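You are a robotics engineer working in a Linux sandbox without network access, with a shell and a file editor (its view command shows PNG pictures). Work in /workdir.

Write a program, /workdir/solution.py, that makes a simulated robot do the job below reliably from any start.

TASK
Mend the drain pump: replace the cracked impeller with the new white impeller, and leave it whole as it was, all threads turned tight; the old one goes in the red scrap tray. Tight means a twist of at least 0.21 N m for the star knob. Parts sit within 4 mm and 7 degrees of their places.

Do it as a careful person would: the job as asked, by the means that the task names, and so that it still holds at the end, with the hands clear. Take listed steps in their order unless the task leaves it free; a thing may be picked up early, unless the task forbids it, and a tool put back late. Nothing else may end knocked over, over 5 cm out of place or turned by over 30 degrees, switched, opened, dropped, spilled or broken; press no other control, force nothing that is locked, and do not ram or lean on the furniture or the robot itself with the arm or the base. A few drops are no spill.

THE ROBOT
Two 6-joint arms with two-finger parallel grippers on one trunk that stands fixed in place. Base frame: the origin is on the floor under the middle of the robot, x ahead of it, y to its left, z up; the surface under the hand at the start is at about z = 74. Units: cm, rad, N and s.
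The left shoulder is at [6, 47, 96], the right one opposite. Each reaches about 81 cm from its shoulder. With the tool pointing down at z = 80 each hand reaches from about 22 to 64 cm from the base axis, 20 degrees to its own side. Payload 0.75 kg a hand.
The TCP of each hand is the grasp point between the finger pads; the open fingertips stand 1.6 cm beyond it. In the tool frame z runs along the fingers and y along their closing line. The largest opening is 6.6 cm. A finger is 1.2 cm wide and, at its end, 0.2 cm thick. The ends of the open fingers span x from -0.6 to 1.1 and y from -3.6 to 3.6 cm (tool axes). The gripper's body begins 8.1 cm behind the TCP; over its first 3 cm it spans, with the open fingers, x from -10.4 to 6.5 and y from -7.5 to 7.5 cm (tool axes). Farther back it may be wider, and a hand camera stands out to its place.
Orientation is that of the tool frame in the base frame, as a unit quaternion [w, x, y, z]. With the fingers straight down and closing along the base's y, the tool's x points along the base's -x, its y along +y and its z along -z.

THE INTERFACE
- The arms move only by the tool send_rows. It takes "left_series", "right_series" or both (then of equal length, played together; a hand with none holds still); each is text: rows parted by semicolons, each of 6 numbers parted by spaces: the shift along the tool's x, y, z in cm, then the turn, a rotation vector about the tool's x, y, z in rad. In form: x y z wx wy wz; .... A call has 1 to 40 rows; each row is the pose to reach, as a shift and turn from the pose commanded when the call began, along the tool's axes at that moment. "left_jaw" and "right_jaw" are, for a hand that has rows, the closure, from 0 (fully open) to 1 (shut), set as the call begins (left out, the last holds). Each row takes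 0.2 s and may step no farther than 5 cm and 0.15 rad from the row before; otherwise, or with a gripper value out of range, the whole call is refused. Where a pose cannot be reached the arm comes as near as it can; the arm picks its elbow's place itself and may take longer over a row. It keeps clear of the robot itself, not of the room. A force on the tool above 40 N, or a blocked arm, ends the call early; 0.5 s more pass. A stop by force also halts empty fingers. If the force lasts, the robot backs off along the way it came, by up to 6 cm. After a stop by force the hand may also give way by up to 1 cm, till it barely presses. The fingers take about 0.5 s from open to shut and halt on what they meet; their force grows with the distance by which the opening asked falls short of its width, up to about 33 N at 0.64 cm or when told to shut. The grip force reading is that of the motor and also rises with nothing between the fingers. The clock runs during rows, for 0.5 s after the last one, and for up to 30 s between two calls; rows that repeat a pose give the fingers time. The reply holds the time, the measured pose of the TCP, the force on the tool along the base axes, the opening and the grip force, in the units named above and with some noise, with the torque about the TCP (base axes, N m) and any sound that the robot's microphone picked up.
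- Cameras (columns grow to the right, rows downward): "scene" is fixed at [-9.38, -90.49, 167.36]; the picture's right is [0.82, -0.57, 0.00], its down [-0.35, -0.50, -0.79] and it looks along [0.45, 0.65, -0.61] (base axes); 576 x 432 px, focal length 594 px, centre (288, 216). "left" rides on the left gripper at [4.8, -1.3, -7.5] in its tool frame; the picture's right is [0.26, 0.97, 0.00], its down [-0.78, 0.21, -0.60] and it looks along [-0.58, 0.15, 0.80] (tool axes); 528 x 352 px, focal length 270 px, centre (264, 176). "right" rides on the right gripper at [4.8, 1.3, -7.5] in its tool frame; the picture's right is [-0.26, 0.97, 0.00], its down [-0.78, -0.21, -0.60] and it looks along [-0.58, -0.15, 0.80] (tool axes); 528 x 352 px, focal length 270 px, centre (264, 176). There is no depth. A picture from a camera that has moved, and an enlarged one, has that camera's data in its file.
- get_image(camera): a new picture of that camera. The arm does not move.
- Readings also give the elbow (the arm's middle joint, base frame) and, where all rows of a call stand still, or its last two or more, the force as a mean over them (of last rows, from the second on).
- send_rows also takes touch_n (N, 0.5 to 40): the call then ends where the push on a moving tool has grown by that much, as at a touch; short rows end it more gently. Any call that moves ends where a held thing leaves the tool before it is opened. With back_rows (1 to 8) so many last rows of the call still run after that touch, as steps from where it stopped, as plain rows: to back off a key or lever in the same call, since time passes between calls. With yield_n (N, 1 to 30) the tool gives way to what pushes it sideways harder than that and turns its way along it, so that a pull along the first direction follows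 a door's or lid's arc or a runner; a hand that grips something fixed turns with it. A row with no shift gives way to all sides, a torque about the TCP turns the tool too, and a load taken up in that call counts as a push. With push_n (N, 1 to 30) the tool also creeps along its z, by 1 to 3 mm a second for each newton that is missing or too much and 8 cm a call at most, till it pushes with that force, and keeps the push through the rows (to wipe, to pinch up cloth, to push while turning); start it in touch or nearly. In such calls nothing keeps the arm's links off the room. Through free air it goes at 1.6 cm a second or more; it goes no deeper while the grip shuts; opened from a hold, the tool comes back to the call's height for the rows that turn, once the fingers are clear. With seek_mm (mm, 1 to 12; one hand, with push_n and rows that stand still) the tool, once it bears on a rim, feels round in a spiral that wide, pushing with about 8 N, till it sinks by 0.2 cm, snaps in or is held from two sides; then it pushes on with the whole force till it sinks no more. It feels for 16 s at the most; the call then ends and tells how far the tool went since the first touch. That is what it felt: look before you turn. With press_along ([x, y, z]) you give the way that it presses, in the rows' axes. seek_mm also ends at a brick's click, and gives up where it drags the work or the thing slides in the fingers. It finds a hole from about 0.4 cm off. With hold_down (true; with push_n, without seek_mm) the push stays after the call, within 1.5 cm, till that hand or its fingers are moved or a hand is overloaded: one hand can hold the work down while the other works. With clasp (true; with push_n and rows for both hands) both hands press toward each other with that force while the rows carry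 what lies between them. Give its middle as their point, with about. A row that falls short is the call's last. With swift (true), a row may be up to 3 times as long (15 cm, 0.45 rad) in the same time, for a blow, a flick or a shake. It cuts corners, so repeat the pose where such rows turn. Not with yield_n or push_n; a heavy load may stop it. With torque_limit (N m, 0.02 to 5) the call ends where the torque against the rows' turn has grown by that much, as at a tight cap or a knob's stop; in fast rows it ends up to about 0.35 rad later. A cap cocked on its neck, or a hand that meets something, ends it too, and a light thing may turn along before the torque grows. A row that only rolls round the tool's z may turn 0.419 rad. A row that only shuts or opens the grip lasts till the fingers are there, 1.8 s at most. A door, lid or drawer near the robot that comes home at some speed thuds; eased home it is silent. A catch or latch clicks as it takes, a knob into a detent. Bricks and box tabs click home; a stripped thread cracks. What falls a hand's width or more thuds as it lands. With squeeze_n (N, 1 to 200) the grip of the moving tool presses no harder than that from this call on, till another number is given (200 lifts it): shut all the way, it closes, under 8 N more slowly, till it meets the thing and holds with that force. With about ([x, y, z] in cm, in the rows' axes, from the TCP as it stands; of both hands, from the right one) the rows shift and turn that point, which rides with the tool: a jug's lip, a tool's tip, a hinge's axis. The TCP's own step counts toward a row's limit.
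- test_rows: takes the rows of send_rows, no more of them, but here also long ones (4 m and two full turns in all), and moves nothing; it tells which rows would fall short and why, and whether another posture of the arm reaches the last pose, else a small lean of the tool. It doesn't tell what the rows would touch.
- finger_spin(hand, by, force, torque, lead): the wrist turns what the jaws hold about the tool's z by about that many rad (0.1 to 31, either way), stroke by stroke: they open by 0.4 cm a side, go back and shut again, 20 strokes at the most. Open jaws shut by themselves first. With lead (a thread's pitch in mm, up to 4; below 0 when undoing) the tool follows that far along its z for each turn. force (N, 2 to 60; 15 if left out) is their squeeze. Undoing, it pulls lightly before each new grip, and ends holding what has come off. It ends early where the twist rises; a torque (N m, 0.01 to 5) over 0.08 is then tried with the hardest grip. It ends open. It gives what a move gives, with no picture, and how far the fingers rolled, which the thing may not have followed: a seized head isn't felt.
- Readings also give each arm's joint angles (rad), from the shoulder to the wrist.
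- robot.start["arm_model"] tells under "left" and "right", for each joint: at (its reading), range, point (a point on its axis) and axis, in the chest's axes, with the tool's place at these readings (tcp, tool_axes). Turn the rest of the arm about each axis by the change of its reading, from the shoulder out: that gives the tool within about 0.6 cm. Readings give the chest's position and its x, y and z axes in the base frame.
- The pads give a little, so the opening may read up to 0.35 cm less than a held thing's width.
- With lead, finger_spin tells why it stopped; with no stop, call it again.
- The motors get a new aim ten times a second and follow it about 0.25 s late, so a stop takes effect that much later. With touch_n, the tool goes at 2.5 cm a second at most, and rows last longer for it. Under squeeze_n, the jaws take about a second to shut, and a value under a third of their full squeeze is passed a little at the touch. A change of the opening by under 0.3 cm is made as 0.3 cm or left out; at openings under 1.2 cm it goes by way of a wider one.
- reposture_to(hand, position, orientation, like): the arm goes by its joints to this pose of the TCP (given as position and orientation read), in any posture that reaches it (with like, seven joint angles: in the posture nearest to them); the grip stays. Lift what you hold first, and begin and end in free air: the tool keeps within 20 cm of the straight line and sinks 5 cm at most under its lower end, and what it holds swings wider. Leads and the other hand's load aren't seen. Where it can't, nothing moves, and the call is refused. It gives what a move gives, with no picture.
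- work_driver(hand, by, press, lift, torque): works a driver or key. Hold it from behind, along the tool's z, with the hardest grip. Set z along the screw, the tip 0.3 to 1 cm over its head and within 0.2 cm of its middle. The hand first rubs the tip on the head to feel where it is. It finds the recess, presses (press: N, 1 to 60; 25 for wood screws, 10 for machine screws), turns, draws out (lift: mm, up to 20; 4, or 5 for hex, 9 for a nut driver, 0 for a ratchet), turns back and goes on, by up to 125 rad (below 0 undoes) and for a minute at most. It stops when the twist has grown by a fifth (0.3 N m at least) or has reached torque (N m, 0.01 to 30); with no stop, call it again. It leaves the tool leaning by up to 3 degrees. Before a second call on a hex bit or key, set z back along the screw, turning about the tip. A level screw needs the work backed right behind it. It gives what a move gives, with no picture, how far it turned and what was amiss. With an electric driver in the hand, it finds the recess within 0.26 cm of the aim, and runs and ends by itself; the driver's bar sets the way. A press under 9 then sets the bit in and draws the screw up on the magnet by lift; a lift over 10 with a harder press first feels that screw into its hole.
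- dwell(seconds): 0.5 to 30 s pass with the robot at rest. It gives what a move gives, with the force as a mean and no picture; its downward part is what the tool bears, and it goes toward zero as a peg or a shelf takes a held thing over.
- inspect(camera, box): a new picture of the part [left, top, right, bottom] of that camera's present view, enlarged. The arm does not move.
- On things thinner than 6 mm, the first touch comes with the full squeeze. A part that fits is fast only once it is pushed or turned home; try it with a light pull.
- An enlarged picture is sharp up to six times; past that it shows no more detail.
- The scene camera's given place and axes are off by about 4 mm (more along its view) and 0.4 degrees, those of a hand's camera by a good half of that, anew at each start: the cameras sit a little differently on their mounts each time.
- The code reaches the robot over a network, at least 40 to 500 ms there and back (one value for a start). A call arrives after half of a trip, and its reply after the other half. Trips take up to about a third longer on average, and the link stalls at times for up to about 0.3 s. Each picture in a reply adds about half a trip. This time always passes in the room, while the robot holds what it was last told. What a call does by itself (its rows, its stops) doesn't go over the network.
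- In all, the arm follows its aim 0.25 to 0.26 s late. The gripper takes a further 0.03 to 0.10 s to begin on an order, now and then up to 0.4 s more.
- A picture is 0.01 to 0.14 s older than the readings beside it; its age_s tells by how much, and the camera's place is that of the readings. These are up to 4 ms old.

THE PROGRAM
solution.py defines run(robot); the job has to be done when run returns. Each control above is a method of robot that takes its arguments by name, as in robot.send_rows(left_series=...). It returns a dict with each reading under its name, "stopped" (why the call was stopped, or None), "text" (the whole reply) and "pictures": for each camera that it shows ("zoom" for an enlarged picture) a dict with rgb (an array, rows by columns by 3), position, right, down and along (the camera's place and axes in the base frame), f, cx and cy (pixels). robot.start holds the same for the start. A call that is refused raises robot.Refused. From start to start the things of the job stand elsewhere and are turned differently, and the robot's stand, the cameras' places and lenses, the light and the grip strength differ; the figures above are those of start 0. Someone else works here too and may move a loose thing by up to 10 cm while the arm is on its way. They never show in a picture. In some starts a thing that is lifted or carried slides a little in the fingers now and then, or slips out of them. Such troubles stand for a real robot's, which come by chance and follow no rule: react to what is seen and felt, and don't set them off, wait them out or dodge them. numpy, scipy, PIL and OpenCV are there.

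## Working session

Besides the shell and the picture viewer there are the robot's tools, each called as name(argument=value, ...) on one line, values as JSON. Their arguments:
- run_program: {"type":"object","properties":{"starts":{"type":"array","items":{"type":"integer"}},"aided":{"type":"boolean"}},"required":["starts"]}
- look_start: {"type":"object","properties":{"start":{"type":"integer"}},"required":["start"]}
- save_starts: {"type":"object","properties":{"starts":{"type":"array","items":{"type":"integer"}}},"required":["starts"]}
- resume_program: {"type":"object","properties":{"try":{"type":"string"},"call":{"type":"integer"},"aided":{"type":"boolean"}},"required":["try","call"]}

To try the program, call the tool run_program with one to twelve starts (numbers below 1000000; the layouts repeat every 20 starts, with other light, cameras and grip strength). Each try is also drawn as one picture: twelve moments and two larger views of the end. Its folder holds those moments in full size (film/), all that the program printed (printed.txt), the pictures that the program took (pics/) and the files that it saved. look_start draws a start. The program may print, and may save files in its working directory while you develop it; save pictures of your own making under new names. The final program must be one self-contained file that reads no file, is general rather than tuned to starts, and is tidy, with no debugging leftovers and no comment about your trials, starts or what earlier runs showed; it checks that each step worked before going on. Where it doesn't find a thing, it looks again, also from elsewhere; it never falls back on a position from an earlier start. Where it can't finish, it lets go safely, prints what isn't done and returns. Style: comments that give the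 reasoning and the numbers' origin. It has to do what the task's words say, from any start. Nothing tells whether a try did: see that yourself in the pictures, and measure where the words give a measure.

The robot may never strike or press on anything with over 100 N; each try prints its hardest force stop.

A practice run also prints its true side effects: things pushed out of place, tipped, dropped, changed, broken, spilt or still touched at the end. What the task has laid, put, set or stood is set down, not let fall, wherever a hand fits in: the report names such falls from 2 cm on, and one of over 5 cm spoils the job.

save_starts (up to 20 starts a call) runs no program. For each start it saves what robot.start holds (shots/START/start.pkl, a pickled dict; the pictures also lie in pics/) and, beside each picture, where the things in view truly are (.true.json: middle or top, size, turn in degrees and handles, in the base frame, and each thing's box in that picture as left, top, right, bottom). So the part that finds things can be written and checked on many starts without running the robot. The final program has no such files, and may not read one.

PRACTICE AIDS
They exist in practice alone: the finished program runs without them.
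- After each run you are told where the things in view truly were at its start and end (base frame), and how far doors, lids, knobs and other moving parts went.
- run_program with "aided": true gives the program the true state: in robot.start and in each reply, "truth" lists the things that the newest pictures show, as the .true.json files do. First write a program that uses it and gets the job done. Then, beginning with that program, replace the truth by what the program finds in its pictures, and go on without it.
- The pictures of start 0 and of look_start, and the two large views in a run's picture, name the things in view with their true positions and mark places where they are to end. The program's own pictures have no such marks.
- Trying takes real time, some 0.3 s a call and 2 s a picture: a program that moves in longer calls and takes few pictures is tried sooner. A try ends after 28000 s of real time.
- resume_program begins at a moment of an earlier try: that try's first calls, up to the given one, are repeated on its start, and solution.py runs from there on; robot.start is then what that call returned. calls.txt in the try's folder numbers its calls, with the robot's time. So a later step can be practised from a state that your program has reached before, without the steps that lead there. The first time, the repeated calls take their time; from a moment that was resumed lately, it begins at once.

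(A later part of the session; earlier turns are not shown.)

```bash
cd /workdir && cat src/e_job.py
```

```text
# ---------------------------------------------------------------------------
# The table: what is where, and how a part gets from one place to another.
# ---------------------------------------------------------------------------

TABLE_Z = 74.0
# Where a hand looks when a thing isn't where it was last seen: the table within reach.
SWEEP = [np.array([x, y]) for x in (30, 50) for y in (-50, -32, -14, 4, 22, 40)]
# Where the parts are best laid down, from the pump: in the middle of the right hand's reach,
# the first to come off the farthest away, so that none is carried over another, and nothing
# tall close to the pump, where the hands lean in for the impeller.
LAYBY = {KNOBS[0]: (4, -36), KNOBS[1]: (-4, -40), HOUSING: (-6, -26), GUARD: (0, -16),
         NEW: (8, -16), OLD: (0, 16)}


def is_red(rgb):
    """Red to pink; wood and the browned impeller have more green than blue."""
    red, green, blue = np.moveaxis(rgb.astype(float), -1, 0)
    return (red - green > 0.15 * red + 8) & (green - blue < 0.6 * (red - green))


def leaning(tip, heading, lean):
    """The tool pose with the fingertips' middle at `tip`, pointing along `heading` and down."""
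    return pose(tip, turn([0, 0, heading]) @ turn([0, -lean, 0]) @ DOWN) @ pose([-0.36, 0, -1.58])


def backed(tool, distance):
    return tool @ pose([0, 0, -distance])


class Table:
    def __init__(self, robot):
        self.right, self.left = Hand(robot, "right"), Hand(robot, "left")
        self.mounted = {part: part.seat for part in (OLD, GUARD, HOUSING, *KNOBS)}
        self.laybys = {}
        # Where to look first: ahead of the robot, to its right, to its left.
        self.last = {PUMP: np.array([48, -10]), NEW: np.array([50, -38])}
        self.tray = np.array([50, 15])
        self.attempt = 0

    # -- what is where

    def shape_of(self, part):
        """The pump's shape takes in what shows of the parts on it. A knob's lobes are left
        out, since it turns."""
        shape = part.shape
        if part is PUMP:
            for other, where in self.mounted.items():
                if other in KNOBS:
                    shape += KNOB_STEM.at(where)
                elif other is HOUSING or HOUSING not in self.mounted:
                    shape += other.shape.at(where)
        return shape

    def where(self, hand, part):
        if part in self.mounted:
            return hand.where(PUMP.name) @ self.mounted[part]
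        return hand.where(part.name)

    def off_seat(self, hand, part):
        """How far a held or mounted part is from its seat, in the pump's axes."""
        where = inverse(hand.where(PUMP.name)) @ hand.held() if hand.part is part else self.mounted[part]
        return inverse(part.seat) @ where

    def sits(self, hand, part, height):
        """Whether a part is on its seat, or up to `height` over it, to 0.3 cm and 5 degrees."""
        off = self.off_seat(hand, part)
        askew = max(tilt_of(off), abs(wrap(yaw_of(off), part.period)) * (part in (GUARD, HOUSING)))
        return norm(off[:2, 3]) < 0.3 and off[2, 3] < height + 0.3 and askew < 0.09

    def on_table(self, hand, place):
        return np.r_[place[:2], hand.where(PUMP.name)[2, 3] if PUMP.name in hand.things else TABLE_Z]

    def see(self, hand, part, drift=0.6):
        """One picture: of what the hand holds, of the part, and of the pump if it sits on that."""
        view = hand.look()
        if hand.part is not None:
            self.see_hold(hand, view)
        base = PUMP if part in self.mounted else part
        if not hand.observe(view, base.name, self.shape_of(base), hand.load(), drift):
            raise Setback(f"the {base.name} isn't where it was")
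        if part in self.mounted and not self.see_mounted(hand, view, part):
            raise Setback(f"the {part.name} doesn't show on the pump")
        self.last[part] = self.where(hand, part)[:2, 3]
        return view

    def see_mounted(self, hand, view, part):
        """Measures how a part sits on the pump. It is on its stud, shaft or ring, but it may
        be turned, and it may stand higher."""
        pump = inverse(hand.camera()) @ hand.where(PUMP.name)
        last = self.mounted.pop(part)
        others = [(self.shape_of(PUMP), pump)]
        yaws = (0,) if part is HOUSING else np.arange(0, part.period - 0.01, np.pi / 12)
        starts = [pump @ standing(part.seat[:3, 3] + up * UP, yaw_of(last) + yaw)
                  for yaw in yaws for up in np.arange(0, part.entry + 0.1, 0.3)]
        starts.sort(key=lambda start: -view.likeness(part.shape, start, others))
        fit = max((view.fit(part.shape, start, [0.06, 0.06, 0.4, 0.02, 0.02, 0.15], others)
                   for start in starts[:3]), key=Fit.merit)
        self.mounted[part] = inverse(pump) @ fit.where if fit.share >= SEEN else last
        return fit.share >= SEEN

    def see_hold(self, hand, view):
        """Measures how the held part lies in the fingers; it may have slid or swung in them."""
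        part, tool = hand.part, hand.tool_in_camera()
        spread = [0.2, 0.2, 0.2, 0.05, 0.05, 0.08]
        fit = view.fit(part.shape, hand.hold, spread)
        if fit.share < 0.78:        # an undisturbed hold mostly scores higher
            shifts = square(np.arange(-1, 1.01, 0.1))[:, [0, 2, 1]] @ tool[:3, :3].T
            held, angles = inverse(tool) @ hand.hold, np.arange(-0.3, 0.31, 0.1)
            starts = likeliest([view.best_shift(part.shape, tool @ nudge([0, 0, 0, 0, swing, spin]) @ held, shifts)
                                for swing in angles for spin in angles], 6)
            fit = max([fit] + [view.fit(part.shape, start, spread) for start in starts], key=Fit.merit)
        if fit.share < SEEN:
            raise Setback(f"the {part.name} doesn't show in the fingers")
        hand.hold = fit.where

    def vantages(self, hand, near):
        """Looks at `near`, then at the table from there outward, then at all of it again
        from other sides. Yields each picture with the place that it is aimed at."""
        self.park(self.left if hand is self.right else self.right)
        places = [place for place in SWEEP if norm(place - hand.shoulder[:2]) < 70]
        for twist in (0, 1.3):
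            for place in [near] + sorted(places, key=lambda place: norm(place - near[:2])):
                place = self.on_table(hand, place)
                self.travel(hand, hand.facing(place, 32, twist), None if hand.part else OPEN)
                yield hand.look(), place

    def find(self, hand, part):
        """Finds a thing on the table, the board or the pump, and makes sure from close by."""
        for view, place in self.vantages(hand, self.last[part]):
            where = self.spot(hand, view, part, place, 14)
            if where is None and part is not PUMP and norm(hand.where(PUMP.name)[:3, 3] - place) < 12:
                where = self.spot(hand, view, part, carry(hand.where(PUMP.name), (FLANGE_Z + 0.6) * UP), 5)
            if where is None:
                continue
            corners = carry(where, part.shape.corners())
            place = np.r_[corners.mean(0)[:2], corners[:, 2].min() - 0.4]
            self.travel(hand, hand.facing(place, 24))
            view = hand.look()
            where = self.spot(hand, view, part, place, 4)
            if where is None:
                continue
            if part is PUMP:
                where = standing(self.on_table(hand, where[:3, 3]), yaw_of(where))
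                hand.note(part.name, where, [2, 2, 0.05, 0.001, 0.001, 0.1])
            else:
                hand.note(part.name, where, [0.7, 0.7, 0.7, 0.1, 0.1, 0.2])
            if hand.observe(view, part.name, self.shape_of(part)):
                self.last[part] = hand.where(part.name)[:2, 3]
                return hand.where(part.name)
        raise Setback(f"the {part.name} is nowhere to be seen")

    def around(self, hand, part):
        """The shapes and poses of all known things but this one."""
        return [(self.shape_of(other), hand.where(other.name)) for other in PARTS
                if other.name in hand.things and other not in (part, hand.part, *self.mounted)]

    def distance(self, hand, part, points):
        """How far each point is from all known things but this one."""
        return np.min([np.full(len(points), np.inf)] + [shape.distance(carry(inverse(where), points))
                                                        for shape, where in self.around(hand, part)], 0)

    def spot(self, hand, view, part, place, radius):
        """The pose of the best match near this place that has the part's hue and isn't in or
        behind a known thing. Unless it plainly stands upright, all ways to lie are tried."""
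        shape, camera = self.shape_of(part), hand.camera()
        others = [(other, inverse(camera) @ where) for other, where in self.around(hand, part)]
        # What is known and stands higher would only distract the search.
        bodies = [carry(where, solid.corners) for other, where in others for solid in other.solids]
        clear = view.without([body for body in bodies if carry(camera, body)[:, 2].max() > place[2] + 1.2])

        def is_likely(fit):
            where = camera @ fit.where
            if part is PUMP and HOUSING not in self.mounted and where[:3, 0] @ hand.where(PUMP.name)[:3, 0] < 0:
                return False    # without the outlet, its two ends look much alike
            return (fit.share > SEEN + 0.08 and fit.count > 40 and part.has_its_hue(view, fit.where)
                    and np.mean(self.distance(hand, part, carry(where, part.shape.corners())) < -0.4) < 0.1)

        def score(fit):
            """The ends of a lying guard look alike, so the way it was last seen to point counts too."""
            before = hand.where(part.name)[:2, 2] if part.name in hand.things else np.zeros(2)
            return fit.share + 0.1 * (camera @ fit.where)[:2, 2] @ before

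        found = []
        for tilt, spin, *_ in ((0, 0), *part.lies):
            starts = clear.search(shape, camera, place + 0.4 * UP, radius, part.postures(tilt, spin),
                                  count=3 if radius > 5 else 6)
            fits = [view.fit(shape, start, [0.7, 0.7, 0.7, 0.1, 0.1, 0.2], others, (5, 4, 2.5, 1.5, 1, 1))
                    for start in starts]
            found += sorted(filter(is_likely, fits), key=score if tilt else Fit.merit)[-1:]
            if tilt == 0 and found and found[0].share > 0.77:
                break
        return camera @ max(found, key=score).where if found else None

    def find_tray(self):
        """The tray is a red patch of 13 by 11 cm; the fingers or the impeller may hide half of it."""
        hand, steps, near = self.left, np.arange(-22, 22, 0.25), np.arange(-9, 9.1, 0.25)
        patches = [(np.abs(square(near) @ turn([0, 0, yaw])) < [6.5, 5.5, 1]).all(1).reshape(len(near), -1)
                   for yaw in np.arange(0, np.pi, 0.13)]
        for view, place in self.vantages(hand, self.tray):
            points = carry(inverse(hand.camera()), square(steps) + place + 1.3 * UP)
            spots = view.project(points)
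            votes = np.where(is_red(lookup(view.rgb, spots)), 1.0, -1.0) * view.usable(spots)
            for shape, where in hand.load():
                votes[shape.at(where).hides(np.zeros(3), points)] = 0
            scores = np.max([cv2.filter2D(votes.reshape(len(steps), -1), -1, patch / patch.sum(),
                                          borderType=cv2.BORDER_CONSTANT) for patch in patches], 0).ravel()
            if scores.max() > 0.5:
                self.tray = place + square(steps)[scores > scores.max() - 0.01].mean(0)
                return
        raise Setback("the red tray is nowhere to be seen")

    def bare_place(self, part, wish, allowed):
        """The place nearest to `wish` where the table shows no edge of anything."""
        hand = self.right
        wish = self.on_table(hand, wish)
        patch = square(np.arange(-1, 1.001, 0.025)) * [*part.room, 0]
        for twist in (0, 1.3, -1.3):
            self.travel(hand, hand.facing(wish, 38, twist), None if hand.part else OPEN)
            view, world = hand.look(), inverse(hand.camera())
            for place in sorted(square(np.arange(-9, 10, 1.5)) + wish, key=lambda place: norm(place - wish)):
                spots = view.project(carry(world, patch + place))
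                edges = norm(lookup(view.edge_field(1.0), spots)) > 0.45
                if allowed(place) and view.usable(spots).all() and edges.mean() < 0.002:
                    return place
        raise Setback(f"there is no room for the {part.name}")

    def layby(self, part):
        """A bare place for a part, so far from the pump that the gripper's body clears it."""
        if part not in self.laybys:
            pump = self.right.where(PUMP.name)[:2, 3]
            self.laybys[part] = self.bare_place(part, pump + LAYBY[part],
                                                lambda place: place[0] > 24 and norm(place[:2] - pump) > 15.5)
        return self.laybys[part]

    # -- taking and setting down

    def travel(self, hand, goal, jaw=None):
        """Up, across and down. The housing's inlet and the knobs on the pump stand 11.9 cm
        high and all else under 8.3; a part is carried no higher than it has to be."""
        here = hand.tool()
        route = np.linspace(here[:2, 3], goal[:2, 3], 30)
        clear = 13.5 + 1.6
        if hand.part is not None:
            tall = [self.where(self.right, part)[:2, 3] for part in (HOUSING, *KNOBS) if part in self.mounted]
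            clear = hand.part.grip + (13.5 if any(norm(route - top).min() < 5.2 for top in tall) else 9)
        height = self.on_table(hand, route[0])[2] + clear
        if norm(route[-1] - route[0]) > 2:
            if here[2, 3] < height - 0.5:
                hand.move(shifted(here, (height - here[2, 3]) * UP), speed=1.5)
            if goal[2, 3] < height - 0.5:
                hand.move(shifted(goal, (height - goal[2, 3]) * UP), jaw)
        hand.move(goal, jaw, speed=3)

    def park(self, hand):
        """Ahead of its shoulder, out of the other hand's way."""
        goal = hand.pointing(hand.shoulder * [0, 0.85, 0] + [34, 0, 100])
        if norm(goal[:3, 3] - hand.tool()[:3, 3]) > 3:
            self.travel(hand, goal)

    def grip_pose(self, hand, part, up=0.0, twist=0.0):
        """Along the part's axis, the fingers on two lobes, two vanes' ends, or in line with the
        housing's ears; of these ways the one nearest to `twist` from the wrist's middle."""
        where = self.where(hand, part)
        place, yaw = carry(where, [0, 0, part.grip + up]), yaw_of(where)
        wish = hand.bearing(place) + twist
        across = np.pi / 6 if part in KNOBS else 0
        wish += wrap(yaw + across - wish, min(part.period, np.pi))
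        if tilt_of(where) < 0.15:
            return hand.pointing(place, wish)
        return pose(place, where[:3, :3] @ turn([0, 0, wish - yaw]) @ DOWN)

    def reach(self, hand, part, twist=0.0):
< truncated lines 275-473 >
... self.slide_pump(self.home)
        self.park(self.right)

    # -- taking it apart

    def regrip(self, knob, sense):
        """Opens, rolls back, and sets the fingers on two lobes for a stroke this way round."""
        hand = self.right
        if hand.gap < knob.opening - 0.3:
            hand.move(hand.tool(), push=0 * UP)
            back = wrap(yaw_of(hand.tool() @ pose(axes=DOWN)) - hand.bearing(hand.tool()[:3, 3]))
            hand.roll(back - sense * STROKE / 2, knob.opening, wait=3)
        hand.loosen(PUMP.name, [0.05, 0.05, 0, 0, 0, 0.01])
        self.see(hand, knob)
        hand.settle(self.grip_pose(hand, knob, 0, sense * STROKE / 2), within=0.12, speed=1.0)
        return self.off_seat(hand, knob)[2, 3]

    def unscrew(self, knob):
        """Two strokes more than the thread is long. Only a knob that is screwed down needs a
        hard grip; a light one lets it slide in the fingers instead of dragging the pump about.
        A knob that merely stands on its stud jams when turned this way, but lifts off."""
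        hand = self.right
        self.reach(hand, knob, -STROKE / 2)
        height = np.clip(self.off_seat(hand, knob)[2, 3], 0, knob.rest)
        for stroke in range(round((knob.rest - height) / LEAD) + 2):
            if stroke:
                height = self.regrip(knob, -1)
            if stroke == 0 and height < knob.rest / 2:
                hand.shut(knob, 200)
                hand.roll(-STROKE)
            else:
                hand.shut(knob, 10)
                if hand.roll(-STROKE, step=0.3, torque_limit=0.15):
                    height = self.regrip(knob, 0)
                    break
        if height < knob.rest - 0.22:
            raise Setback(f"the {knob.name} hasn't risen off its thread")
        self.unscrewed.add(knob)

    def take_off(self, part):
        hand = self.right
        if part not in self.mounted:
            where = self.find(hand, part)
            if tilt_of(where) < 0.15 and norm(where[:2, 3] - self.layby(part)[:2]) < 2:
                return
            self.fetch(hand, part)
            return self.set_down(hand, self.layby(part))
        place = self.layby(part)
        if part in KNOBS and part not in self.unscrewed:
            self.unscrew(part)
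        else:
            self.reach(hand, part)
        self.take(hand, part)
        # A short lift first shows whether it is free.
        tool = hand.tool()
        hand.move(shifted(tool, 1.0 * UP), speed=0.4)
        self.see(hand, PUMP)
        if self.off_seat(hand, part)[2, 3] < part.rest + 0.3:
            hand.move(tool, speed=0.4)
            self.unscrewed.discard(part)
            raise Setback(f"the {part.name} doesn't come off")
        hand.move(shifted(tool, (part.entry + 2) * UP), speed=0.5)
        self.set_down(hand, place)
        self.see(hand, part)

    def pull_impeller(self):
        """The impeller sits tighter than the motor is heavy, so the right hand's open fingers
        hold the flange down from one side while the left hand pulls from the other. Both lean,
        which keeps the grippers' bodies apart."""
        right, left = self.right, self.left
        pump = right.where(PUMP.name)
        left.note(PUMP.name, pump, [0.7, 0.7, 0.05, 0.001, 0.001, 0.03])
        for heading, lean, roll, distance in ((-1.05, 0.45, 0, 14), (-0.5, 0.6, 0.9, 11),
                                              (-1.65, 0.5, -0.9, 11), (-np.pi / 2, np.pi / 4, 0, 10)):
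            tool = leaning(left.where(PUMP.name)[:3, 3] + 4 * UP, heading, lean) @ standing([0, 0, 0], roll)
            left.move(backed(tool, distance), OPEN)
            self.see(left, PUMP)
        self.see(left, OLD)

        def pinch(back):
            where = self.where(left, OLD)
            heading = wrap(yaw_of(where), OLD.period) - np.pi / 2
            tip = where[:3, 3] + turn([0, 0, heading]) @ [0.4, 0, 0.85]
            return backed(leaning(tip, heading, np.pi / 4), back)

        def straddle(up):
            where = right.where(PUMP.name)
            heading = wrap(yaw_of(where), np.pi) + np.pi / 2
            tip = where[:3, 3] + turn([0, 0, heading]) @ [-1.2, 0, FLANGE_Z + 0.45 + up]
            return leaning(tip, heading, 0.96)

        left.move(pinch(12), 4.6)
        right.move(backed(straddle(5), 6), 6.0)
        right.move(straddle(3.5), speed=2)
        for up in (2.2, 1.0):
            self.see(right, PUMP)
            right.settle(straddle(up), tries=3, speed=2)
        for force in (5, 26):
            right.move(straddle(0), speed=0.3, push=-force * UP)
        for back in (6, 3, 0):
            left.settle(pinch(back), tries=3, speed=2)
            if back:
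                self.see(left, OLD)
        self.take(left, OLD)
        tool, left.heard = left.tool(), ""
        for force in range(6, 37, 3):
            left.move(tool, speed=0.3, push=force * UP)
            if "pop" in left.heard or left.tool()[2, 3] > tool[2, 3] + 0.6:
                break
        else:
            raise Setback("the cracked impeller doesn't come off")
        left.move(shifted(tool, 4 * UP), speed=0.6)
        left.move(shifted(tool, [0, 12, 4]))
        right.move(straddle(0), push=0 * UP)
        right.move(straddle(3), speed=1.0)
        right.move(backed(straddle(5), 6))

    def scrap(self):
        right, left = self.right, self.left
        if OLD in self.mounted or left.part is OLD:
            self.find_tray()
        else:
            if norm(self.last[OLD] - left.shoulder[:2]) > 60:   # the right hand passes it on
                place = self.layby(OLD)
                self.fetch(right, OLD)
                self.set_down(right, place)
            if self.is_scrapped():
                return
            self.fetch(left, OLD)
        if OLD in self.mounted:
            self.pull_impeller()
        self.see_hold(left, left.look())
        # The impeller goes down level, but for a lean over 0.6 rad the gripper's body would land first.
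        lean = min(np.arccos(abs((inverse(left.tool_in_camera()) @ left.hold)[2, 2])), 0.6)

        def goal(up):
            tool = left.pointing(self.tray + 3 * UP, lean=lean)
            body = carry(tool @ inverse(left.tool()) @ left.held(), np.vstack([ring(1.9, 0), ring(1.9, 1.7)]))
            return shifted(tool, self.tray + (0.4 + up) * UP - [*body.mean(0)[:2], body[:, 2].min()])

        self.travel(left, goal(5))
        view = left.look()
        self.see_hold(left, view)
        if is_red(view.colours(carry(inverse(left.camera()), ring(4, 0.4) + self.tray))).mean() < 0.6:
            raise Setback("the red tray isn't where it was")
        left.move(goal(0), speed=0.5, push=-1 * UP)
        self.release(left, 6)
        if not self.is_scrapped():
            raise Setback("the cracked impeller isn't in the tray")

    def is_scrapped(self):
        where = self.find(self.left, OLD)
        self.find_tray()
        return norm(where[:2, 3] - self.tray[:2]) < 4.5

    # -- putting it together

    def lower_onto_pump(self, part):
        """Lines the held part up over its seat, with the part and the pump in one picture,
        and lowers it until it rests there."""
        hand = self.right
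        yaw = yaw_of(self.off_seat(hand, part))
        yaw += hand.bearing(hand.where(PUMP.name)[:3, 3]) - hand.bearing(hand.tool()[:3, 3])
        seat = part.seat @ standing([0, 0, 0], yaw - wrap(yaw, part.period))

        def goal(up):
            return hand.bringing(hand.where(PUMP.name) @ shifted(seat, up * UP))

        self.travel(hand, goal(4.5))
        self.see(hand, PUMP)
        hand.settle(goal(part.entry + 2), tries=2, speed=1.0)
        self.see(hand, PUMP)
        blocked = 0
        for look in range(10):
            hand.settle(goal(part.entry + 0.4), within=0.07, speed=0.5)
            self.see(hand, PUMP)
            if norm(self.off_seat(hand, part)[:2, 3]) < 0.08 + 0.01 * look:
                # The arm presses with 14 N for each cm that it is held up, so it first goes
                # only a little way in.
                for up in sorted({max(part.entry - 0.7, part.rest), part.rest}, reverse=True):
                    hand.move(goal(up), speed=0.3, push=-3 * UP)
                    self.see(hand, PUMP)
                    if not self.sits(hand, part, up - 0.05):
                        break
                else:
                    return
                blocked += 1
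                if blocked == 3:
                    break
        hand.move(goal(part.entry + 2), speed=0.5)
        raise Setback(f"the {part.name} doesn't go down onto its seat")

    def fit_impeller(self):
        """It is home once it has snapped onto the shaft, or is seen to have sunk the last 2 mm."""
        hand = self.right
        if NEW not in self.mounted:
            self.fetch(hand, NEW)
            self.lower_onto_pump(NEW)
        elif not self.snapped:
            self.reach(hand, NEW)
            self.take(hand, NEW)
        if not self.snapped:
            tool, hand.heard = hand.tool(), ""
            try:
                for force in (10, 18, 26, 32, 38):
                    if "snap" not in hand.heard:
                        hand.move(tool, speed=0.3, push=-force * UP)
            finally:
                self.snapped = "snap" in hand.heard
            self.see(hand, PUMP)
            self.snapped |= self.off_seat(hand, NEW)[2, 3] < 0.08
            self.leave_on_pump(hand)
        self.see(hand, NEW)
        if not self.snapped:
            raise Setback("the white impeller hasn't snapped home")

    def put_on(self, part):
        hand = self.right
        if part not in self.mounted:
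            self.fetch(hand, part)
        else:
            self.reach(hand, part)
            self.take(hand, part)
        self.lower_onto_pump(part)
        self.leave_on_pump(hand)
        self.see(hand, part)
        if not self.sits(hand, part, 0):
            raise Setback(f"the {part.name} doesn't sit right")

    def screw_on(self, knob):
        hand = self.right
        self.unscrewed.discard(knob)
        if knob in self.mounted:
            self.reach(hand, knob, STROKE / 2)
        else:
            self.fetch(hand, knob)
            self.lower_onto_pump(knob)
            self.mounted[knob], hand.part = knob.seat @ self.off_seat(hand, knob), None
            hand.roll(STROKE / 2)       # so that the thread holds it before the fingers let go
        for stroke in range(16):
            height = self.regrip(knob, 1)
            if stroke > 4 and height > knob.rest - 0.15:
                break
            hand.shut(knob, 8 if height > 0.25 else 20)
            hand.move(hand.tool(), push=-3 * UP)
            if hand.roll(STROKE, step=0.3, torque_limit=0.15) and self.tighten(knob):
                hand.move(hand.tool(), push=0 * UP)
                hand.open(knob.opening)
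                self.see(hand, knob)
                if self.sits(hand, knob, 0):
                    return hand.move(shifted(hand.tool(), 4.5 * UP), speed=1.0)
                break
        # It doesn't run down, so it is taken off and started afresh.
        hand.move(hand.tool(), push=0 * UP)
        hand.open(knob.opening)
        self.take_off(knob)
        raise Setback(f"the {knob.name} doesn't run down its stud")

    def tighten(self, knob):
        """Small steps, of about 0.03 N m each, until the twist reads TIGHT more than it does
        with empty fingers. Pressing down keeps the pump from turning along."""
        hand, idle = self.right, []
        self.regrip(knob, 1)
        hand.roll(-0.12)
        for _ in range(4):
            hand.roll(0.03)
            idle.append(hand.twist)
        friction, twists = max(np.mean(idle), 0.05), [0]
        hand.shut(knob, 200)
        hand.move(hand.tool(), push=-10 * UP)
        for _ in range(45):
            hand.roll(0.03)
            twists.append(hand.twist - friction)
            if np.mean(twists[-2:]) > TIGHT:
                print(f"The {knob.name} is tight at {np.mean(twists[-2:]):.2f} N m.")
                return True
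        return False

    # -- after a setback

    def free_hands(self):
        """Takes all force off, and lets go of whatever can stay where it is. Gives the part
        that has slipped out, if any."""
        lost = None
        for hand in (self.left, self.right):
            hand.resync()
            part = hand.part
            if part is PUMP:
                hand.part = None if hand.has_lost() else PUMP
                self.release_pump()
            elif part is None or hand.has_lost():
                if part is not None:
                    lost, self.last[part] = part, hand.held()[:2, 3]
                hand.open(min(hand.gap + 1.2, OPEN))
            elif self.sits(hand, part, part.rest):
                self.leave_on_pump(hand)
        return lost

    def recover(self):
        """Empties the right hand, and looks afresh at the pump and at what may have dropped
        back onto it. The left hand may keep the cracked impeller."""
        hand, lost = self.right, self.free_hands()
        self.park(self.left)
        if hand.part is not None:
            self.set_down(hand, self.layby(hand.part))
        if PUMP.name not in hand.things:
            return
        self.travel(hand, hand.facing(hand.where(PUMP.name)[:3, 3] + 5 * UP, 22), OPEN)
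        try:
            view = self.see(hand, PUMP, drift=1.5)
        except Setback:
            self.find(hand, PUMP)
            view = self.see(hand, PUMP)
        if lost and norm(self.last[lost] - (hand.where(PUMP.name) @ lost.seat)[:2, 3]) < 3:
            self.mounted[lost] = shifted(lost.seat, lost.rest * UP)
            if not self.see_mounted(hand, view, lost):
                del self.mounted[lost]

    def let_go(self):
        """Lowers whatever is still held until it touches, and takes both hands away."""
        self.free_hands()
        for hand in (self.left, self.right):
            if hand.part is not None:
                where = hand.held()
                place = self.laybys.get(hand.part, self.on_table(hand, where[:3, 3]))
                self.travel(hand, hand.bringing(pose(place + 2 * UP, where[:3, :3])))
                with suppress(Setback):
                    hand.move(hand.bringing(pose(place, where[:3, :3])), speed=0.3)
                self.release(hand)
            self.park(hand)


def run(robot):
    job = Job(robot)
    steps = job.steps()
    while steps and job.attempt < ATTEMPTS:
        name, step = steps[0]
        try:
            if job.attempt:
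                job.recover()
            step()
        except (Setback, robot.Refused) as trouble:
            print(f"Setback in {name}: {trouble}.")
            job.attempt += 1
        else:
            steps, job.attempt = steps[1:], 0
    if steps:
        with suppress(Setback, robot.Refused):
            job.let_go()
        print("Not done: " + "; ".join(name for name, _ in steps) + ".")
    else:
        print("The pump is mended.")
```

```bash
cd /workdir && sed -n 272,478p src/e_job.py
```

```text
        return pose(place, where[:3, :3] @ turn([0, 0, wish - yaw]) @ DOWN)

    def reach(self, hand, part, twist=0.0):
        """Brings the open fingers round a part, looking on the way."""
        self.travel(hand, self.grip_pose(hand, part, 7, twist), part.opening)
        for up in (2.8, 0):
            self.see(hand, part)
            hand.settle(self.grip_pose(hand, part, up, twist), speed=1.0, tries=3)
        if norm(hand.tool()[:3, 3] - self.grip_pose(hand, part, 0, twist)[:3, 3]) > 0.6:
            raise Setback(f"the fingers don't get round the {part.name}")

    def take(self, hand, part, width=None):
        """Shuts the fingers on a part, and from then on keeps track of it in them."""
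        hand.shut(part, width=width)
        hand.part, hand.hold = part, inverse(hand.camera()) @ self.where(hand, part)
        self.mounted.pop(part, None)
        self.see_hold(hand, hand.look())

    def is_free(self, hand, part, tool):
        """Whether the open hand can come to this pose and touch nothing but the part."""
        points, berth = gripper_points(part.opening)
        points = np.stack([carry(backed(tool, back), points) for back in (0, 3, 7)])
        room = np.minimum(points[..., 2] - self.on_table(hand, tool[:3, 3])[2] + 0.2,
                          self.distance(hand, part, points.reshape(-1, 3)).reshape(3, -1))
        return (room > berth).all() and hand.reaches(tool) and hand.reaches(backed(tool, 7))

    def take_fallen(self, hand, part):
        """Grips a fallen part across its axis. The tool leans toward the part's top, so that
        by leaning the other way it can turn the part up by about a quarter turn."""
        where = hand.where(part.name)
        tilt, _, height, width = min(part.lies, key=lambda lie: abs(lie[0] - tilt_of(where)))
        if tilt == np.pi:
            headings = np.arctan2(*where[1::-1, 0]) + np.arange(0, 6.2, np.pi / 2 if part in (OLD, NEW) else 0.4)
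        else:
            headings = [np.arctan2(*-where[1::-1, 2])]
        # The camera's side of the gripper is the shorter, so it can lean farther down than the other.
        # A tip to one side helps to keep the gripper's body off the pump.
        ways = [(abs(lean - wish) + 5 * abs(side),
                 leaning(carry(where, height * UP), heading + flip, sign * lean) @ nudge([0, 0, 0.7, side, 0, 0]))
                for heading in headings for flip, sign, wish in ((np.pi, -1, 0.6), (0, 1, 0.8))
                for lean in np.arange(-0.7, 0.81, 0.1) for side in (0, 0.3, -0.3)]
        tool = next((tool for _, tool in sorted(ways, key=lambda way: way[0]) if self.is_free(hand, part, tool)), None)
        if tool is None:
            raise Setback(f"the fingers can't get at the fallen {part.name}")
        grip = inverse(where) @ tool
        self.travel(hand, backed(tool, 7), part.opening)
        for back in (3, 0):
            self.see(hand, part)
            hand.settle(backed(hand.where(part.name) @ grip, back), speed=1.0, tries=3)
        self.take(hand, part, width)

    def fetch(self, hand, part):
        """Picks a part up from wherever it is. One that has fallen over is first stood up, in
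        two goes if it lies upside down; for scrap that doesn't matter. A peg of the board may be
        in a finger's way, so each attempt comes a quarter turn round from the one before."""
        for _ in range(5):
            if tilt_of(self.find(hand, part)) < 0.7:
                self.reach(hand, part, self.attempt % 2 * np.pi / 2)
                return self.take(hand, part)
            if part is OLD:
                return self.take_fallen(hand, part)
            place = self.layby(part)
            self.take_fallen(hand, part)
            self.set_down(hand, place)
        raise Setback(f"the {part.name} doesn't stay upright")

    def release(self, hand, up=4.5):
        """Opens, rises, and notes the part where it was let go."""
        part, where = hand.part, hand.held()
        hand.note(part.name, where, [0.3, 0.3, 0.2, 0.03, 0.03, 0.1])
        self.last[part] = where[:2, 3]
        hand.move(hand.tool(), push=0 * UP)
        hand.open(part.opening)
        hand.move(shifted(hand.tool(), up * UP), speed=1.0)

    def laying(self, hand, place):
        """The held part's pose on this place, as nearly upright as the tool can lean for."""
        part, hold = hand.part, inverse(hand.tool_in_camera()) @ hand.hold
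        if tilt_of(DOWN @ hold[:3, :3]) < 0.45:
            return standing(place, yaw_of(hand.held()))
        tools = [leaning(place, hand.bearing(place) + twist, lean)
                 for twist in (0.9, -0.9, 1.4, -1.4, 0.5, -0.5, 2.2, -2.2) for lean in np.arange(-0.95, 0.96, 0.05)]
        for tool in sorted(tools, key=lambda tool: round(tilt_of(tool @ hold), 3)):
            where = tool @ hold
            if tilt_of(where) < 0.1:
                where = standing(where[:3, 3], yaw_of(where))
            corners = carry(where, part.shape.corners())
            where = shifted(where, place - [*corners.mean(0)[:2], corners[:, 2].min()])
            if self.is_free(hand, part, shifted(hand.bringing(where), 0.4 * UP)):
                return where
        raise Setback(f"the {part.name} can't be laid down the way it is held")

    def set_down(self, hand, place):
        part, goal = hand.part, self.laying(hand, place)
        self.travel(hand, hand.bringing(shifted(goal, 1.5 * UP)))
        self.see_hold(hand, hand.look())
        hand.move(hand.bringing(shifted(goal, -0.1 * UP)), speed=0.3, push=-2 * UP)
        if hand.held()[2, 3] > goal[2, 3] + 0.7:
            del self.laybys[part]
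            raise Setback(f"something is under the {part.name}")
        self.release(hand)

    def leave_on_pump(self, hand):
        part = hand.part
        self.mounted[part] = part.seat @ self.off_seat(hand, part)
        self.release(hand)


# ---------------------------------------------------------------------------
# The job. Each step starts from what is known, so it can be begun again after a setback.
# ---------------------------------------------------------------------------

# Near full stretch the arms jitter by several mm, so the pump is mended nearer the robot, about
# 44 cm from the right shoulder and still in the left hand's reach, and then put back.
BENCH = np.array([36.0, -15.0])
STROKE = 4 * np.pi / 3          # four lobes, so that the next grip meets lobes again; the wrist has 6.1 rad
LEAD = 0.1 * STROKE / (2 * np.pi)       # what a stroke makes of the thread's 1 mm pitch
TIGHT = 0.35                    # N m: the 0.21 asked for, and three times the reading's noise
ATTEMPTS = 10


class Job(Table):
    def __init__(self, robot):
        super().__init__(robot)
        self.home, self.unscrewed, self.snapped = None, set(), False

    def steps(self):
        """The leaflet's order, first backwards."""
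        return [("finding the pump", self.find_pump),
                ("bringing the pump within easy reach", self.fetch_pump),
                *((f"taking off the {part.name}", partial(self.take_off, part))
                  for part in (*KNOBS, HOUSING, GUARD)),
                ("scrapping the cracked impeller", self.scrap),
                ("fitting the white impeller", self.fit_impeller),
                *((f"fitting the {part.name}", partial(self.put_on, part)) for part in (GUARD, HOUSING)),
                *((f"screwing on the {knob.name}", partial(self.screw_on, knob)) for knob in KNOBS),
                ("putting the pump back", self.return_pump)]

    # -- the pump

    def find_pump(self):
        for hand in (self.left, self.right):
            hand.resync()
        self.find(self.right, PUMP)
        self.survey(self.right)

    def survey(self, hand):
        """Pictures of the pump from several sides tell the arm's own errors."""
        for distance, twist, lean in ((27, 0, 0.1), (24, 1, 0), (24, -1, 0), (22, 0.2, 0.45)):
            top = hand.where(PUMP.name)[:3, 3] + 5 * UP
            self.travel(hand, hand.facing(top, distance, twist, lean), OPEN)
            self.see(hand, PUMP)

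    def slide_pump(self, goal):
        """The pump weighs about 9 N, more than a hand's payload, so it stays on the table: the
        hand bears 6 N of it by the inlet and slides it."""
        hand = self.right
        start = hand.where(PUMP.name)
        if norm(start[:2, 3] - goal[:2, 3]) < 1.5 and abs(wrap(yaw_of(start) - yaw_of(goal))) < 0.1:
            return
        far = max(start, goal, key=lambda where: norm(where[:3, 3] - hand.shoulder))
        heading = hand.bearing(far[:3, 3])
        heading += wrap(yaw_of(far) + np.pi / 2 - heading, np.pi)   # the fingers clear of the knobs
        grip = inverse(far) @ hand.pointing(carry(far, PUMP.grip * UP), heading)
        self.travel(hand, backed(start @ grip, 6), PUMP.opening)
        for up in (2.8, 0):
            self.see(hand, PUMP)
            hand.settle(backed(hand.where(PUMP.name) @ grip, up), speed=1.0, tries=3)
        hand.shut(PUMP)
        if self.home is None:
            self.home = hand.where(PUMP.name)
        hand.part, hand.hold = PUMP, inverse(hand.camera()) @ hand.where(PUMP.name)
        hand.move(hand.tool(), push=6 * UP)
        aim = goal
        for _ in range(4):      # the arm gives under the drag, so the later moves aim beyond
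            hand.move(hand.bringing(aim), speed=0.8, push=6 * UP)
            miss = (goal[:3, 3] - hand.held()[:3, 3]) * [1, 1, 0]
            if norm(miss) < 0.3:
                break
            aim = shifted(goal, np.clip(miss, -0.7, 0.7))
        self.release_pump()
        self.see(hand, PUMP)
        if norm(hand.where(PUMP.name)[:2, 3] - goal[:2, 3]) > 2:
            raise Setback("the pump didn't slide all the way")

    def release_pump(self):
        hand = self.right
        hand.move(hand.tool(), push=0 * UP)
        where = standing(self.on_table(hand, hand.held()[:3, 3]), yaw_of(hand.held()))
        hand.note(PUMP.name, where, [1, 1, 0.05, 0.001, 0.001, 0.1])
        hand.open(PUMP.opening)
        hand.move(backed(hand.tool(), 6), speed=1.0)

    def fetch_pump(self):
        if PUMP not in self.laybys:
            self.laybys[PUMP] = self.bare_place(PUMP, BENCH, lambda place: norm(place[:2] - BENCH) < 5)
        self.slide_pump(standing(self.laybys[PUMP], yaw_of(self.right.where(PUMP.name))))
        self.survey(self.right)

    def return_pump(self):
        if self.home is not None:
            self.slide_pump(self.home)
        self.park(self.right)

    # -- taking it apart

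    def regrip(self, knob, sense):
```

```bash
cd /workdir && cat src/d_hand.py
```

```text
# ---------------------------------------------------------------------------
# A hand: where it truly is, and how to get it to a pose in spite of friction.
# ---------------------------------------------------------------------------

DOWN = np.diag([-1.0, 1.0, -1.0])       # fingers down, closing along the base's y
JOINTS = [0, 1, 3, 4, 5, 6]             # the third of the seven readings is always 0
OPEN = 6.6
# What is learnt from pictures, with its spread before the first: six joint offsets, a shift
# of the base, the camera's seat, and the part of the joint offsets that passes with a move
# (the readings come in steps of 0.0015 rad).
OFFSETS, SHIFT, SEAT, PASSING = slice(0, 6), slice(6, 9), slice(9, 15), slice(15, 21)
PASSING_SPREAD = 0.0009
FIRST_SPREAD = np.r_[0.03, 0.02, 0.02, 0.05, 0.05, 0.06, [0.6] * 3,
                     0.06, 0.04, 0.08, [0.004] * 3, [PASSING_SPREAD] * 6]
# A joint rests short of its command by its sag, plus or minus its friction (rad), and each
# new command misses by some jitter. These are first guesses; every move refines them.
SAG = np.array([0.0, -0.017, -0.008, 0.0, 0.0, 0.0])
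FRICTION = np.array([0.004, 0.011, 0.006, 0.001, 0.001, 0.004])
JITTER = np.array([0.0015, 0.002, 0.002, 0.002, 0.003, 0.003])
STIFFNESS = np.array([110, 235, 205, 53, 85, 25]) * 100.0   # N cm per rad, from the force readings
SEEN = 0.5      # a true fit finds 0.6 to 0.9 of an outline, a chance fit under 0.4


class Setback(Exception):
    """A step went wrong in a way that a fresh look and a new attempt may mend."""


class Hand:
    def __init__(self, robot, side):
        self.robot, self.side = robot, side
        model, chest = robot.start["arm_model"][side], robot.start["chest position"]
        self.zero = np.array(model["at"])[JOINTS]
        self.pivots = np.array(model["point"])[JOINTS] + chest
        self.axes = unit(np.array(model["axis"])[JOINTS])
        self.rest = pose(np.add(model["tcp"], chest),
                         Rotation.from_matrix(np.array(model["tool_axes"]).T).as_matrix())
        self.shoulder = self.pivots[1]
        self.errors, self.doubt = np.zeros(21), np.diag(FIRST_SPREAD ** 2)
        self.things = {}
        self.lag = np.c_[SAG, FRICTION]
        self.lag_doubt = np.array([np.diag([0.005, friction / 3]) ** 2 for friction in FRICTION])
        self.joints, self.pushing, self.heard = self.zero, False, ""
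        self.part = self.hold = None    # what it holds, and that thing's pose in the camera's frame
        self.gripped = OPEN
        self.read(robot.start)
        self.aim = self.forward(self.joints)
        # The camera sits a little off its given place; the fingers in its picture tell by how much.
        view, fingers = View(robot.start["pictures"][side]), finger_edges(self.gap)
        given = inverse(view.given) @ self.aim
        fits = [view.fit(fingers, shifted(given, shift + [0, 0, depth]), [0.25, 0.25, 0.4] + [0.003] * 3,
                         widths=(8, 5, 3, 2, 1, 1), prior=given)
                for shift in square(np.linspace(-0.4, 0.4, 5)) for depth in (-0.9, 0, 0.9)]
        self.seat = max(fits, key=lambda fit: fit.share).where

    # -- kinematics

    def chain(self, joints):
        """The tool's pose for these joint angles, and its Jacobian in the base's axes."""
        moved, axes, pivots = np.eye(4), [], []
        for axis, pivot, angle in zip(self.axes, self.pivots, joints - self.zero):
            axes.append(moved[:3, :3] @ axis)
            pivots.append(carry(moved, pivot))
            rotation = turn(axis * angle)
            moved = moved @ pose(pivot - rotation @ pivot, rotation)
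        tool = moved @ self.rest
        return tool, np.c_[np.cross(axes, tool[:3, 3] - pivots), axes].T

    def forward(self, joints):
        return self.chain(joints)[0]

    def tool(self, errors=None):
        """Where the tool truly is, as far as the pictures have told."""
        errors = self.errors if errors is None else errors
        return shifted(self.forward(self.joints + errors[OFFSETS] + errors[PASSING]), errors[SHIFT])

    def tool_in_camera(self, errors=None):
        return self.seat @ nudge((self.errors if errors is None else errors)[SEAT])

    def camera(self, errors=None):
        return self.tool(errors) @ inverse(self.tool_in_camera(errors))

    def backward(self, goal):
        """The joint angles for a pose, elbow up."""
        joints = self.joints
        for _ in range(60):
            tool, jacobian = self.chain(joints)
            miss = np.r_[goal[:3, 3] - tool[:3, 3], turn_vector(goal[:3, :3] @ tool[:3, :3].T)]
            step = np.linalg.solve(jacobian, miss)
            joints = joints + step * min(1, 0.3 / (np.abs(step).max() + 1e-9))
            joints[2] = max(joints[2], 0.3)     # the elbow is straight at 0.2
            joints[4] = max(joints[4], 0.1)     # and the wrist at 0
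            if np.abs(step).max() < 1e-5:
                break
        return joints

    def joints_for(self, goal):
        """The readings at which the tool truly has this pose."""
        joints = self.backward(shifted(goal, -self.errors[SHIFT])) - self.errors[OFFSETS] - self.errors[PASSING]
        joints[5] = np.clip(wrap(joints[5]), -3.0, 3.0)
        return joints

    def reaches(self, goal):
        """Whether the arm takes this pose well inside its joints' ranges, its wrist bent, and
        with 2 cm to spare to the robot's trunk."""
        joints = self.joints_for(goal)
        miss = as_six(inverse(self.forward(joints + self.errors[OFFSETS])) @ shifted(goal, -self.errors[SHIFT]))
        if norm(miss) > 0.3 or joints[2] < 0.5 or abs(joints[3]) > 1.6 or not 0.35 < joints[4] < 2.05:
            return False
        aims = [self.forward(between) for between in np.linspace(self.joints, joints, 20)]
        rows = self.rows_to(aims + [shifted(aims[-1], [-2, 0, 0])])
        for before, row in zip(rows[:, 3:], rows[1:, 3:]):
            if norm(row - before) > np.pi:      # past half a turn a rotation vector flips over
                row -= 2 * np.pi * unit(row)
        return "fall short" not in self.robot.test_rows(**self.series(rows))["text"]

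    def bearing(self, place):
        return np.arctan2(*(place - self.shoulder)[1::-1])

    def lean_needed(self, place):
        """The least lean at which the tool reaches this place. The wrist is 20 cm behind the
        TCP; of the 60.6 cm to the wrist 58 are used, as the joints jitter near full stretch."""
        offset = place - self.shoulder - self.errors[SHIFT]
        leans = np.arange(0, 1.2, 0.005)
        stretch = np.hypot(norm(offset[:2]) - 20 * np.sin(leans), offset[2] + 20 * np.cos(leans))
        return leans[np.argmax(stretch <= max(58, stretch.min()))]

    def pointing(self, place, yaw=None, lean=0.0):
        """A tool pose with the fingers down, leaning away from the shoulder by `lean` or as
        much more as it takes. Without a yaw they close across the line to the shoulder."""
        place = np.asarray(place, float)
        bearing = self.bearing(place)
        lean = max(lean, self.lean_needed(place))
        tip = turn(lean * np.array([np.sin(bearing), -np.cos(bearing), 0]))
        return pose(place, tip @ turn([0, 0, bearing if yaw is None else yaw]) @ DOWN)

    def facing(self, place, distance, twist=0.0, lean=0.0):
        """A tool pose that shows this place from that distance, above the fingers in the picture."""
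        spot = carry(inverse(self.seat), [0, -0.3 * distance, distance])
        goal = self.pointing(place + distance * UP)
        for _ in range(4):
            goal = self.pointing(place - goal[:3, :3] @ spot, self.bearing(place) + twist, lean)
        return goal

    # -- readings and pictures

    def read(self, reply):
        joints = np.array(reply[self.side + "_joint angles"])[JOINTS]
        moved = np.abs(joints - self.joints)
        keep, fresh = np.ones(len(self.errors)), np.zeros(len(self.errors))
        keep[PASSING] = np.exp(-np.minimum(moved / 0.02, 2))
        fresh[PASSING] = (1 - keep[PASSING] ** 2) * PASSING_SPREAD ** 2
        fresh[OFFSETS] = 0.002 ** 2 * moved[:5].sum()       # the links bend with the posture
        self.errors = self.errors * keep
        self.doubt = self.doubt * np.outer(keep, keep) + np.diag(fresh)
        self.joints, self.reply = joints, reply
        self.gap = reply[self.side + "_finger_gap"]
        self.force = np.array(reply[self.side + "_force"])
        self.twist = reply[self.side + "_moment"][2]
        self.heard += "".join(line for line in reply["text"].splitlines() if line.startswith("heard"))

    def look(self):
        view = View(self.robot.get_image(camera=self.side)["pictures"][self.side])
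        return view.without([carry(self.tool_in_camera(), corners) for corners in finger_solids(self.gap)])

    def note(self, name, where, spread):
        """Puts a thing into the filter, or puts it there anew, with six standard deviations."""
        if name in self.things:
            slot = self.things[name][1]
        else:
            slot = slice(len(self.errors), len(self.errors) + 6)
            self.errors, self.doubt = np.pad(self.errors, (0, 6)), np.pad(self.doubt, (0, 6))
        self.things[name] = where, slot
        self.errors[slot] = self.doubt[slot] = self.doubt[:, slot] = 0
        self.loosen(name, spread)

    def loosen(self, name, spread):
        """The thing may have moved by this much."""
        slot = self.things[name][1]
        self.doubt[slot, slot] += np.diag(np.square(spread))

    def where(self, name, errors=None):
        start, slot = self.things[name]
        return start @ nudge((self.errors if errors is None else errors)[slot])

    def expect(self, name):
        """Where a thing should appear, how that hangs on the filter's errors, and how far off
        it may be. The shapes are right to about 0.2 mm and 0.1 degrees, so it is never less."""
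        def seen(errors):
            return inverse(self.camera(errors)) @ self.where(name, errors)
        where, slopes = seen(self.errors), np.zeros((6, len(self.errors)))
        for index in np.r_[:21, self.things[name][1]]:
            errors = self.errors.copy()
            errors[index] += 1e-5
            slopes[:, index] = as_six(inverse(where) @ seen(errors)) / 1e-5
        return where, slopes, slopes @ self.doubt @ slopes.T + variance([0.02] * 3 + [0.002] * 3)

    def observe(self, view, name, shape, others=(), drift=0.6):
        """Finds a noted thing near where it should appear, and makes one Kalman step on it.
        It may have been shoved by about `drift` cm. Tells whether it was there."""
        where, _, spread = self.expect(name)
        loose = spread + variance([drift, drift, 0, 0, 0, drift / 8])
        thing, swing = self.where(name), min(int(25 * np.sqrt(loose[5, 5]) - 1), 5)
        postures = [pose(axes=turn([0, 0, 0.1 * step]) @ thing[:3, :3]) for step in range(-swing, swing + 1)]
        radius = min(2 * np.sqrt(loose[0, 0] + loose[1, 1]), 4)
        starts = view.search(shape, self.camera(), thing[:3, 3], radius, postures, others, 2)
        fit = max((view.fit(shape, start, loose, others, prior=where) for start in starts + [where]),
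                  key=Fit.merit)
        if fit.share < SEEN or fit.count < 40:
            return False
        off = as_six(inverse(where) @ fit.where)
        if off @ fit.weight(spread) @ off > 30:     # too far off for the arm to be the cause
            self.loosen(name, np.abs(off) * [1, 1, 0, 0, 0, 1])
        where, slopes, spread = self.expect(name)
        fit = view.fit(shape, fit.where, spread, others, (1.5, 1, 1), where)
        gain = self.doubt @ slopes.T
        self.errors = self.errors + gain @ np.linalg.solve(spread, as_six(inverse(where) @ fit.where))
        doubt = self.doubt - gain @ fit.weight(spread) @ gain.T
        self.doubt = (doubt + doubt.T) / 2      # or rounding errors build up
        return True

    def load(self):
        """What it holds, as something that hides things in a picture."""
        return [] if self.part is None else [(self.part.shape, self.hold)]

    def held(self):
        return self.camera() @ self.hold

    def has_lost(self):
        return self.part is not None and self.gap < self.gripped - 0.9

    def bringing(self, where):
        """The tool pose at which the held thing has this pose."""
        return where @ inverse(self.hold) @ self.tool_in_camera()

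    # -- moving

    def rows_to(self, aims):
        return np.round([as_six(inverse(self.aim) @ aim) for aim in aims], 5)

    def series(self, rows):
        return {self.side + "_series": ";".join(" ".join(f"{x:.5f}" for x in row) for row in rows)}

    def send(self, aims, jaw=None, **options):
        """Plays a list of commanded poses. Tells whether the torque limit ended them."""
        rows = self.rows_to(aims)
        if jaw is not None:
            options[self.side + "_jaw"] = float(np.clip(1 - jaw / OPEN, 0, 1))
        self.read(self.robot.send_rows(**self.series(rows), **options))
        self.aim = self.aim @ nudge(rows[-1])
        stopped = self.reply["stopped"]
        if stopped:
            self.resync()
        if self.has_lost():
            raise Setback(f"the {self.part.name} slipped out of the fingers")
        if stopped and not ("torque_limit" in options and "torque" in stopped):
            raise Setback(stopped)
        return bool(stopped)

    def resync(self):
        """Makes the commanded pose known again: only reposture_to takes an absolute one."""
        self.aim, self.pushing = self.forward(self.joints + self.lag_at(self.joints)[0]), False
        x, y, z, w = Rotation.from_matrix(self.aim[:3, :3]).as_quat().tolist()
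        try:
            self.read(self.robot.reposture_to(hand=self.side, position=self.aim[:3, 3].tolist(),
                                              orientation=[w, x, y, z]))
        except self.robot.Refused:
            self.aim = self.forward(self.joints)

    def move(self, goal, jaw=None, speed=4.0, push=None):
        """One straight move, `speed` cm a row at most. Each joint's command leads it by its
        friction from the first row on, and drops back at the end so that it doesn't creep.
        With `push` (N, base axes) the move ends in touch, bearing on the work with that force."""
        start, end = self.joints, self.joints_for(goal)
        side = np.clip((end - start) / 0.003, -1, 1)
        sag, friction = self.lag_at(end)
        begin = self.backward(self.aim) if self.pushing else start + sag + side * friction
        finish = end + sag + side * friction
        if push is not None:
            finish += push @ self.chain(end)[1][:3] / STIFFNESS
        free, self.pushing = push is None and not self.pushing, np.any(push)
        first, last = self.forward(begin), self.forward(finish)
        turning = max(norm(self.chain(begin + share * (finish - begin))[1][3:] @ (finish - begin))
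                      for share in (0, 0.5, 1))
        count = int(1.5 * max(norm(last[:3, 3] - first[:3, 3]) / speed, turning / 0.13)) + 1
        aims = [first]
        for share in np.arange(1, count + 1) / count:
            share = share ** 2 * (3 - 2 * share)
            aims.append(pose(first[:3, 3] + share * (last[:3, 3] - first[:3, 3]),
                             self.forward(begin + share * (finish - begin))[:3, :3]))
        aims += [last] * 3 + [self.forward(finish - side * friction)]
        for index in range(0, len(aims), 40):
            self.send(aims[index:index + 40], jaw)
        swing = np.abs(end - start)[1:3].sum()
        self.lag_doubt[:, 0, 0] += (0.008 * swing * FRICTION / FRICTION.max()) ** 2 + 0.0005 ** 2
        if free:
            self.learn_lag(side, end - self.joints)

    def lag_at(self, joints):
        """Sag and friction; the shoulder's grow with the reach, and are noted as at 44 cm."""
        reach = norm((carry(self.forward(joints), [0, 0, -12]) - self.shoulder)[:2])
        return self.lag.T * [1, reach / 44, 1, 1, 1, 1]

    def learn_lag(self, side, miss):
        """One Kalman step per joint on its sag and its friction."""
        for joint in range(6):
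            slope, doubt = np.array([1, side[joint]]), self.lag_doubt[joint]
            # A joint that had no way to go tells little: it may rest anywhere in its friction.
            noise = JITTER[joint] ** 2 + ((1 - abs(side[joint])) * FRICTION[joint]) ** 2
            gain = doubt @ slope / (slope @ doubt @ slope + noise)
            self.lag[joint] += gain * np.clip(miss[joint], -0.02, 0.02)
            self.lag_doubt[joint] = doubt - np.outer(gain, slope @ doubt) + np.diag([0, FRICTION[joint] / 15]) ** 2

    def settle(self, goal, within=0.1, tries=4, **options):
        """Moves until the tool is within so many cm (and a tenth as many rad) of the goal."""
        for _ in range(tries):
            self.move(goal, **options)
            miss = as_six(inverse(self.tool()) @ goal)
            if norm(miss[:3]) < within and norm(miss[3:]) < within / 10:
                return

    def roll(self, angle, jaw=None, wait=0, step=0.4, **options):
        """Gives the jaws `wait` rows, then rolls the tool about its own axis."""
        count = int(np.ceil(abs(angle) / step))
        rolled = [self.aim @ standing([0, 0, 0], angle * (row + 1) / count) for row in range(count)]
        return self.send([self.aim] * wait + rolled + rolled[-1:] * 2, jaw, **options)

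    def shut(self, part, squeeze=None, width=None):
        """Grips a part. The pads give, so the opening reads up to 0.35 cm under its width."""
        self.send([self.aim] * 6, 0, squeeze_n=squeeze or part.squeeze)
        self.gripped = self.gap
        if not -0.45 < self.gap - (width or part.width) < 0.2:
            raise Setback(f"the fingers stand {self.gap} cm apart at the {part.name}")

    def open(self, opening):
        self.part = None
        self.send([self.aim] * 4, opening)
```

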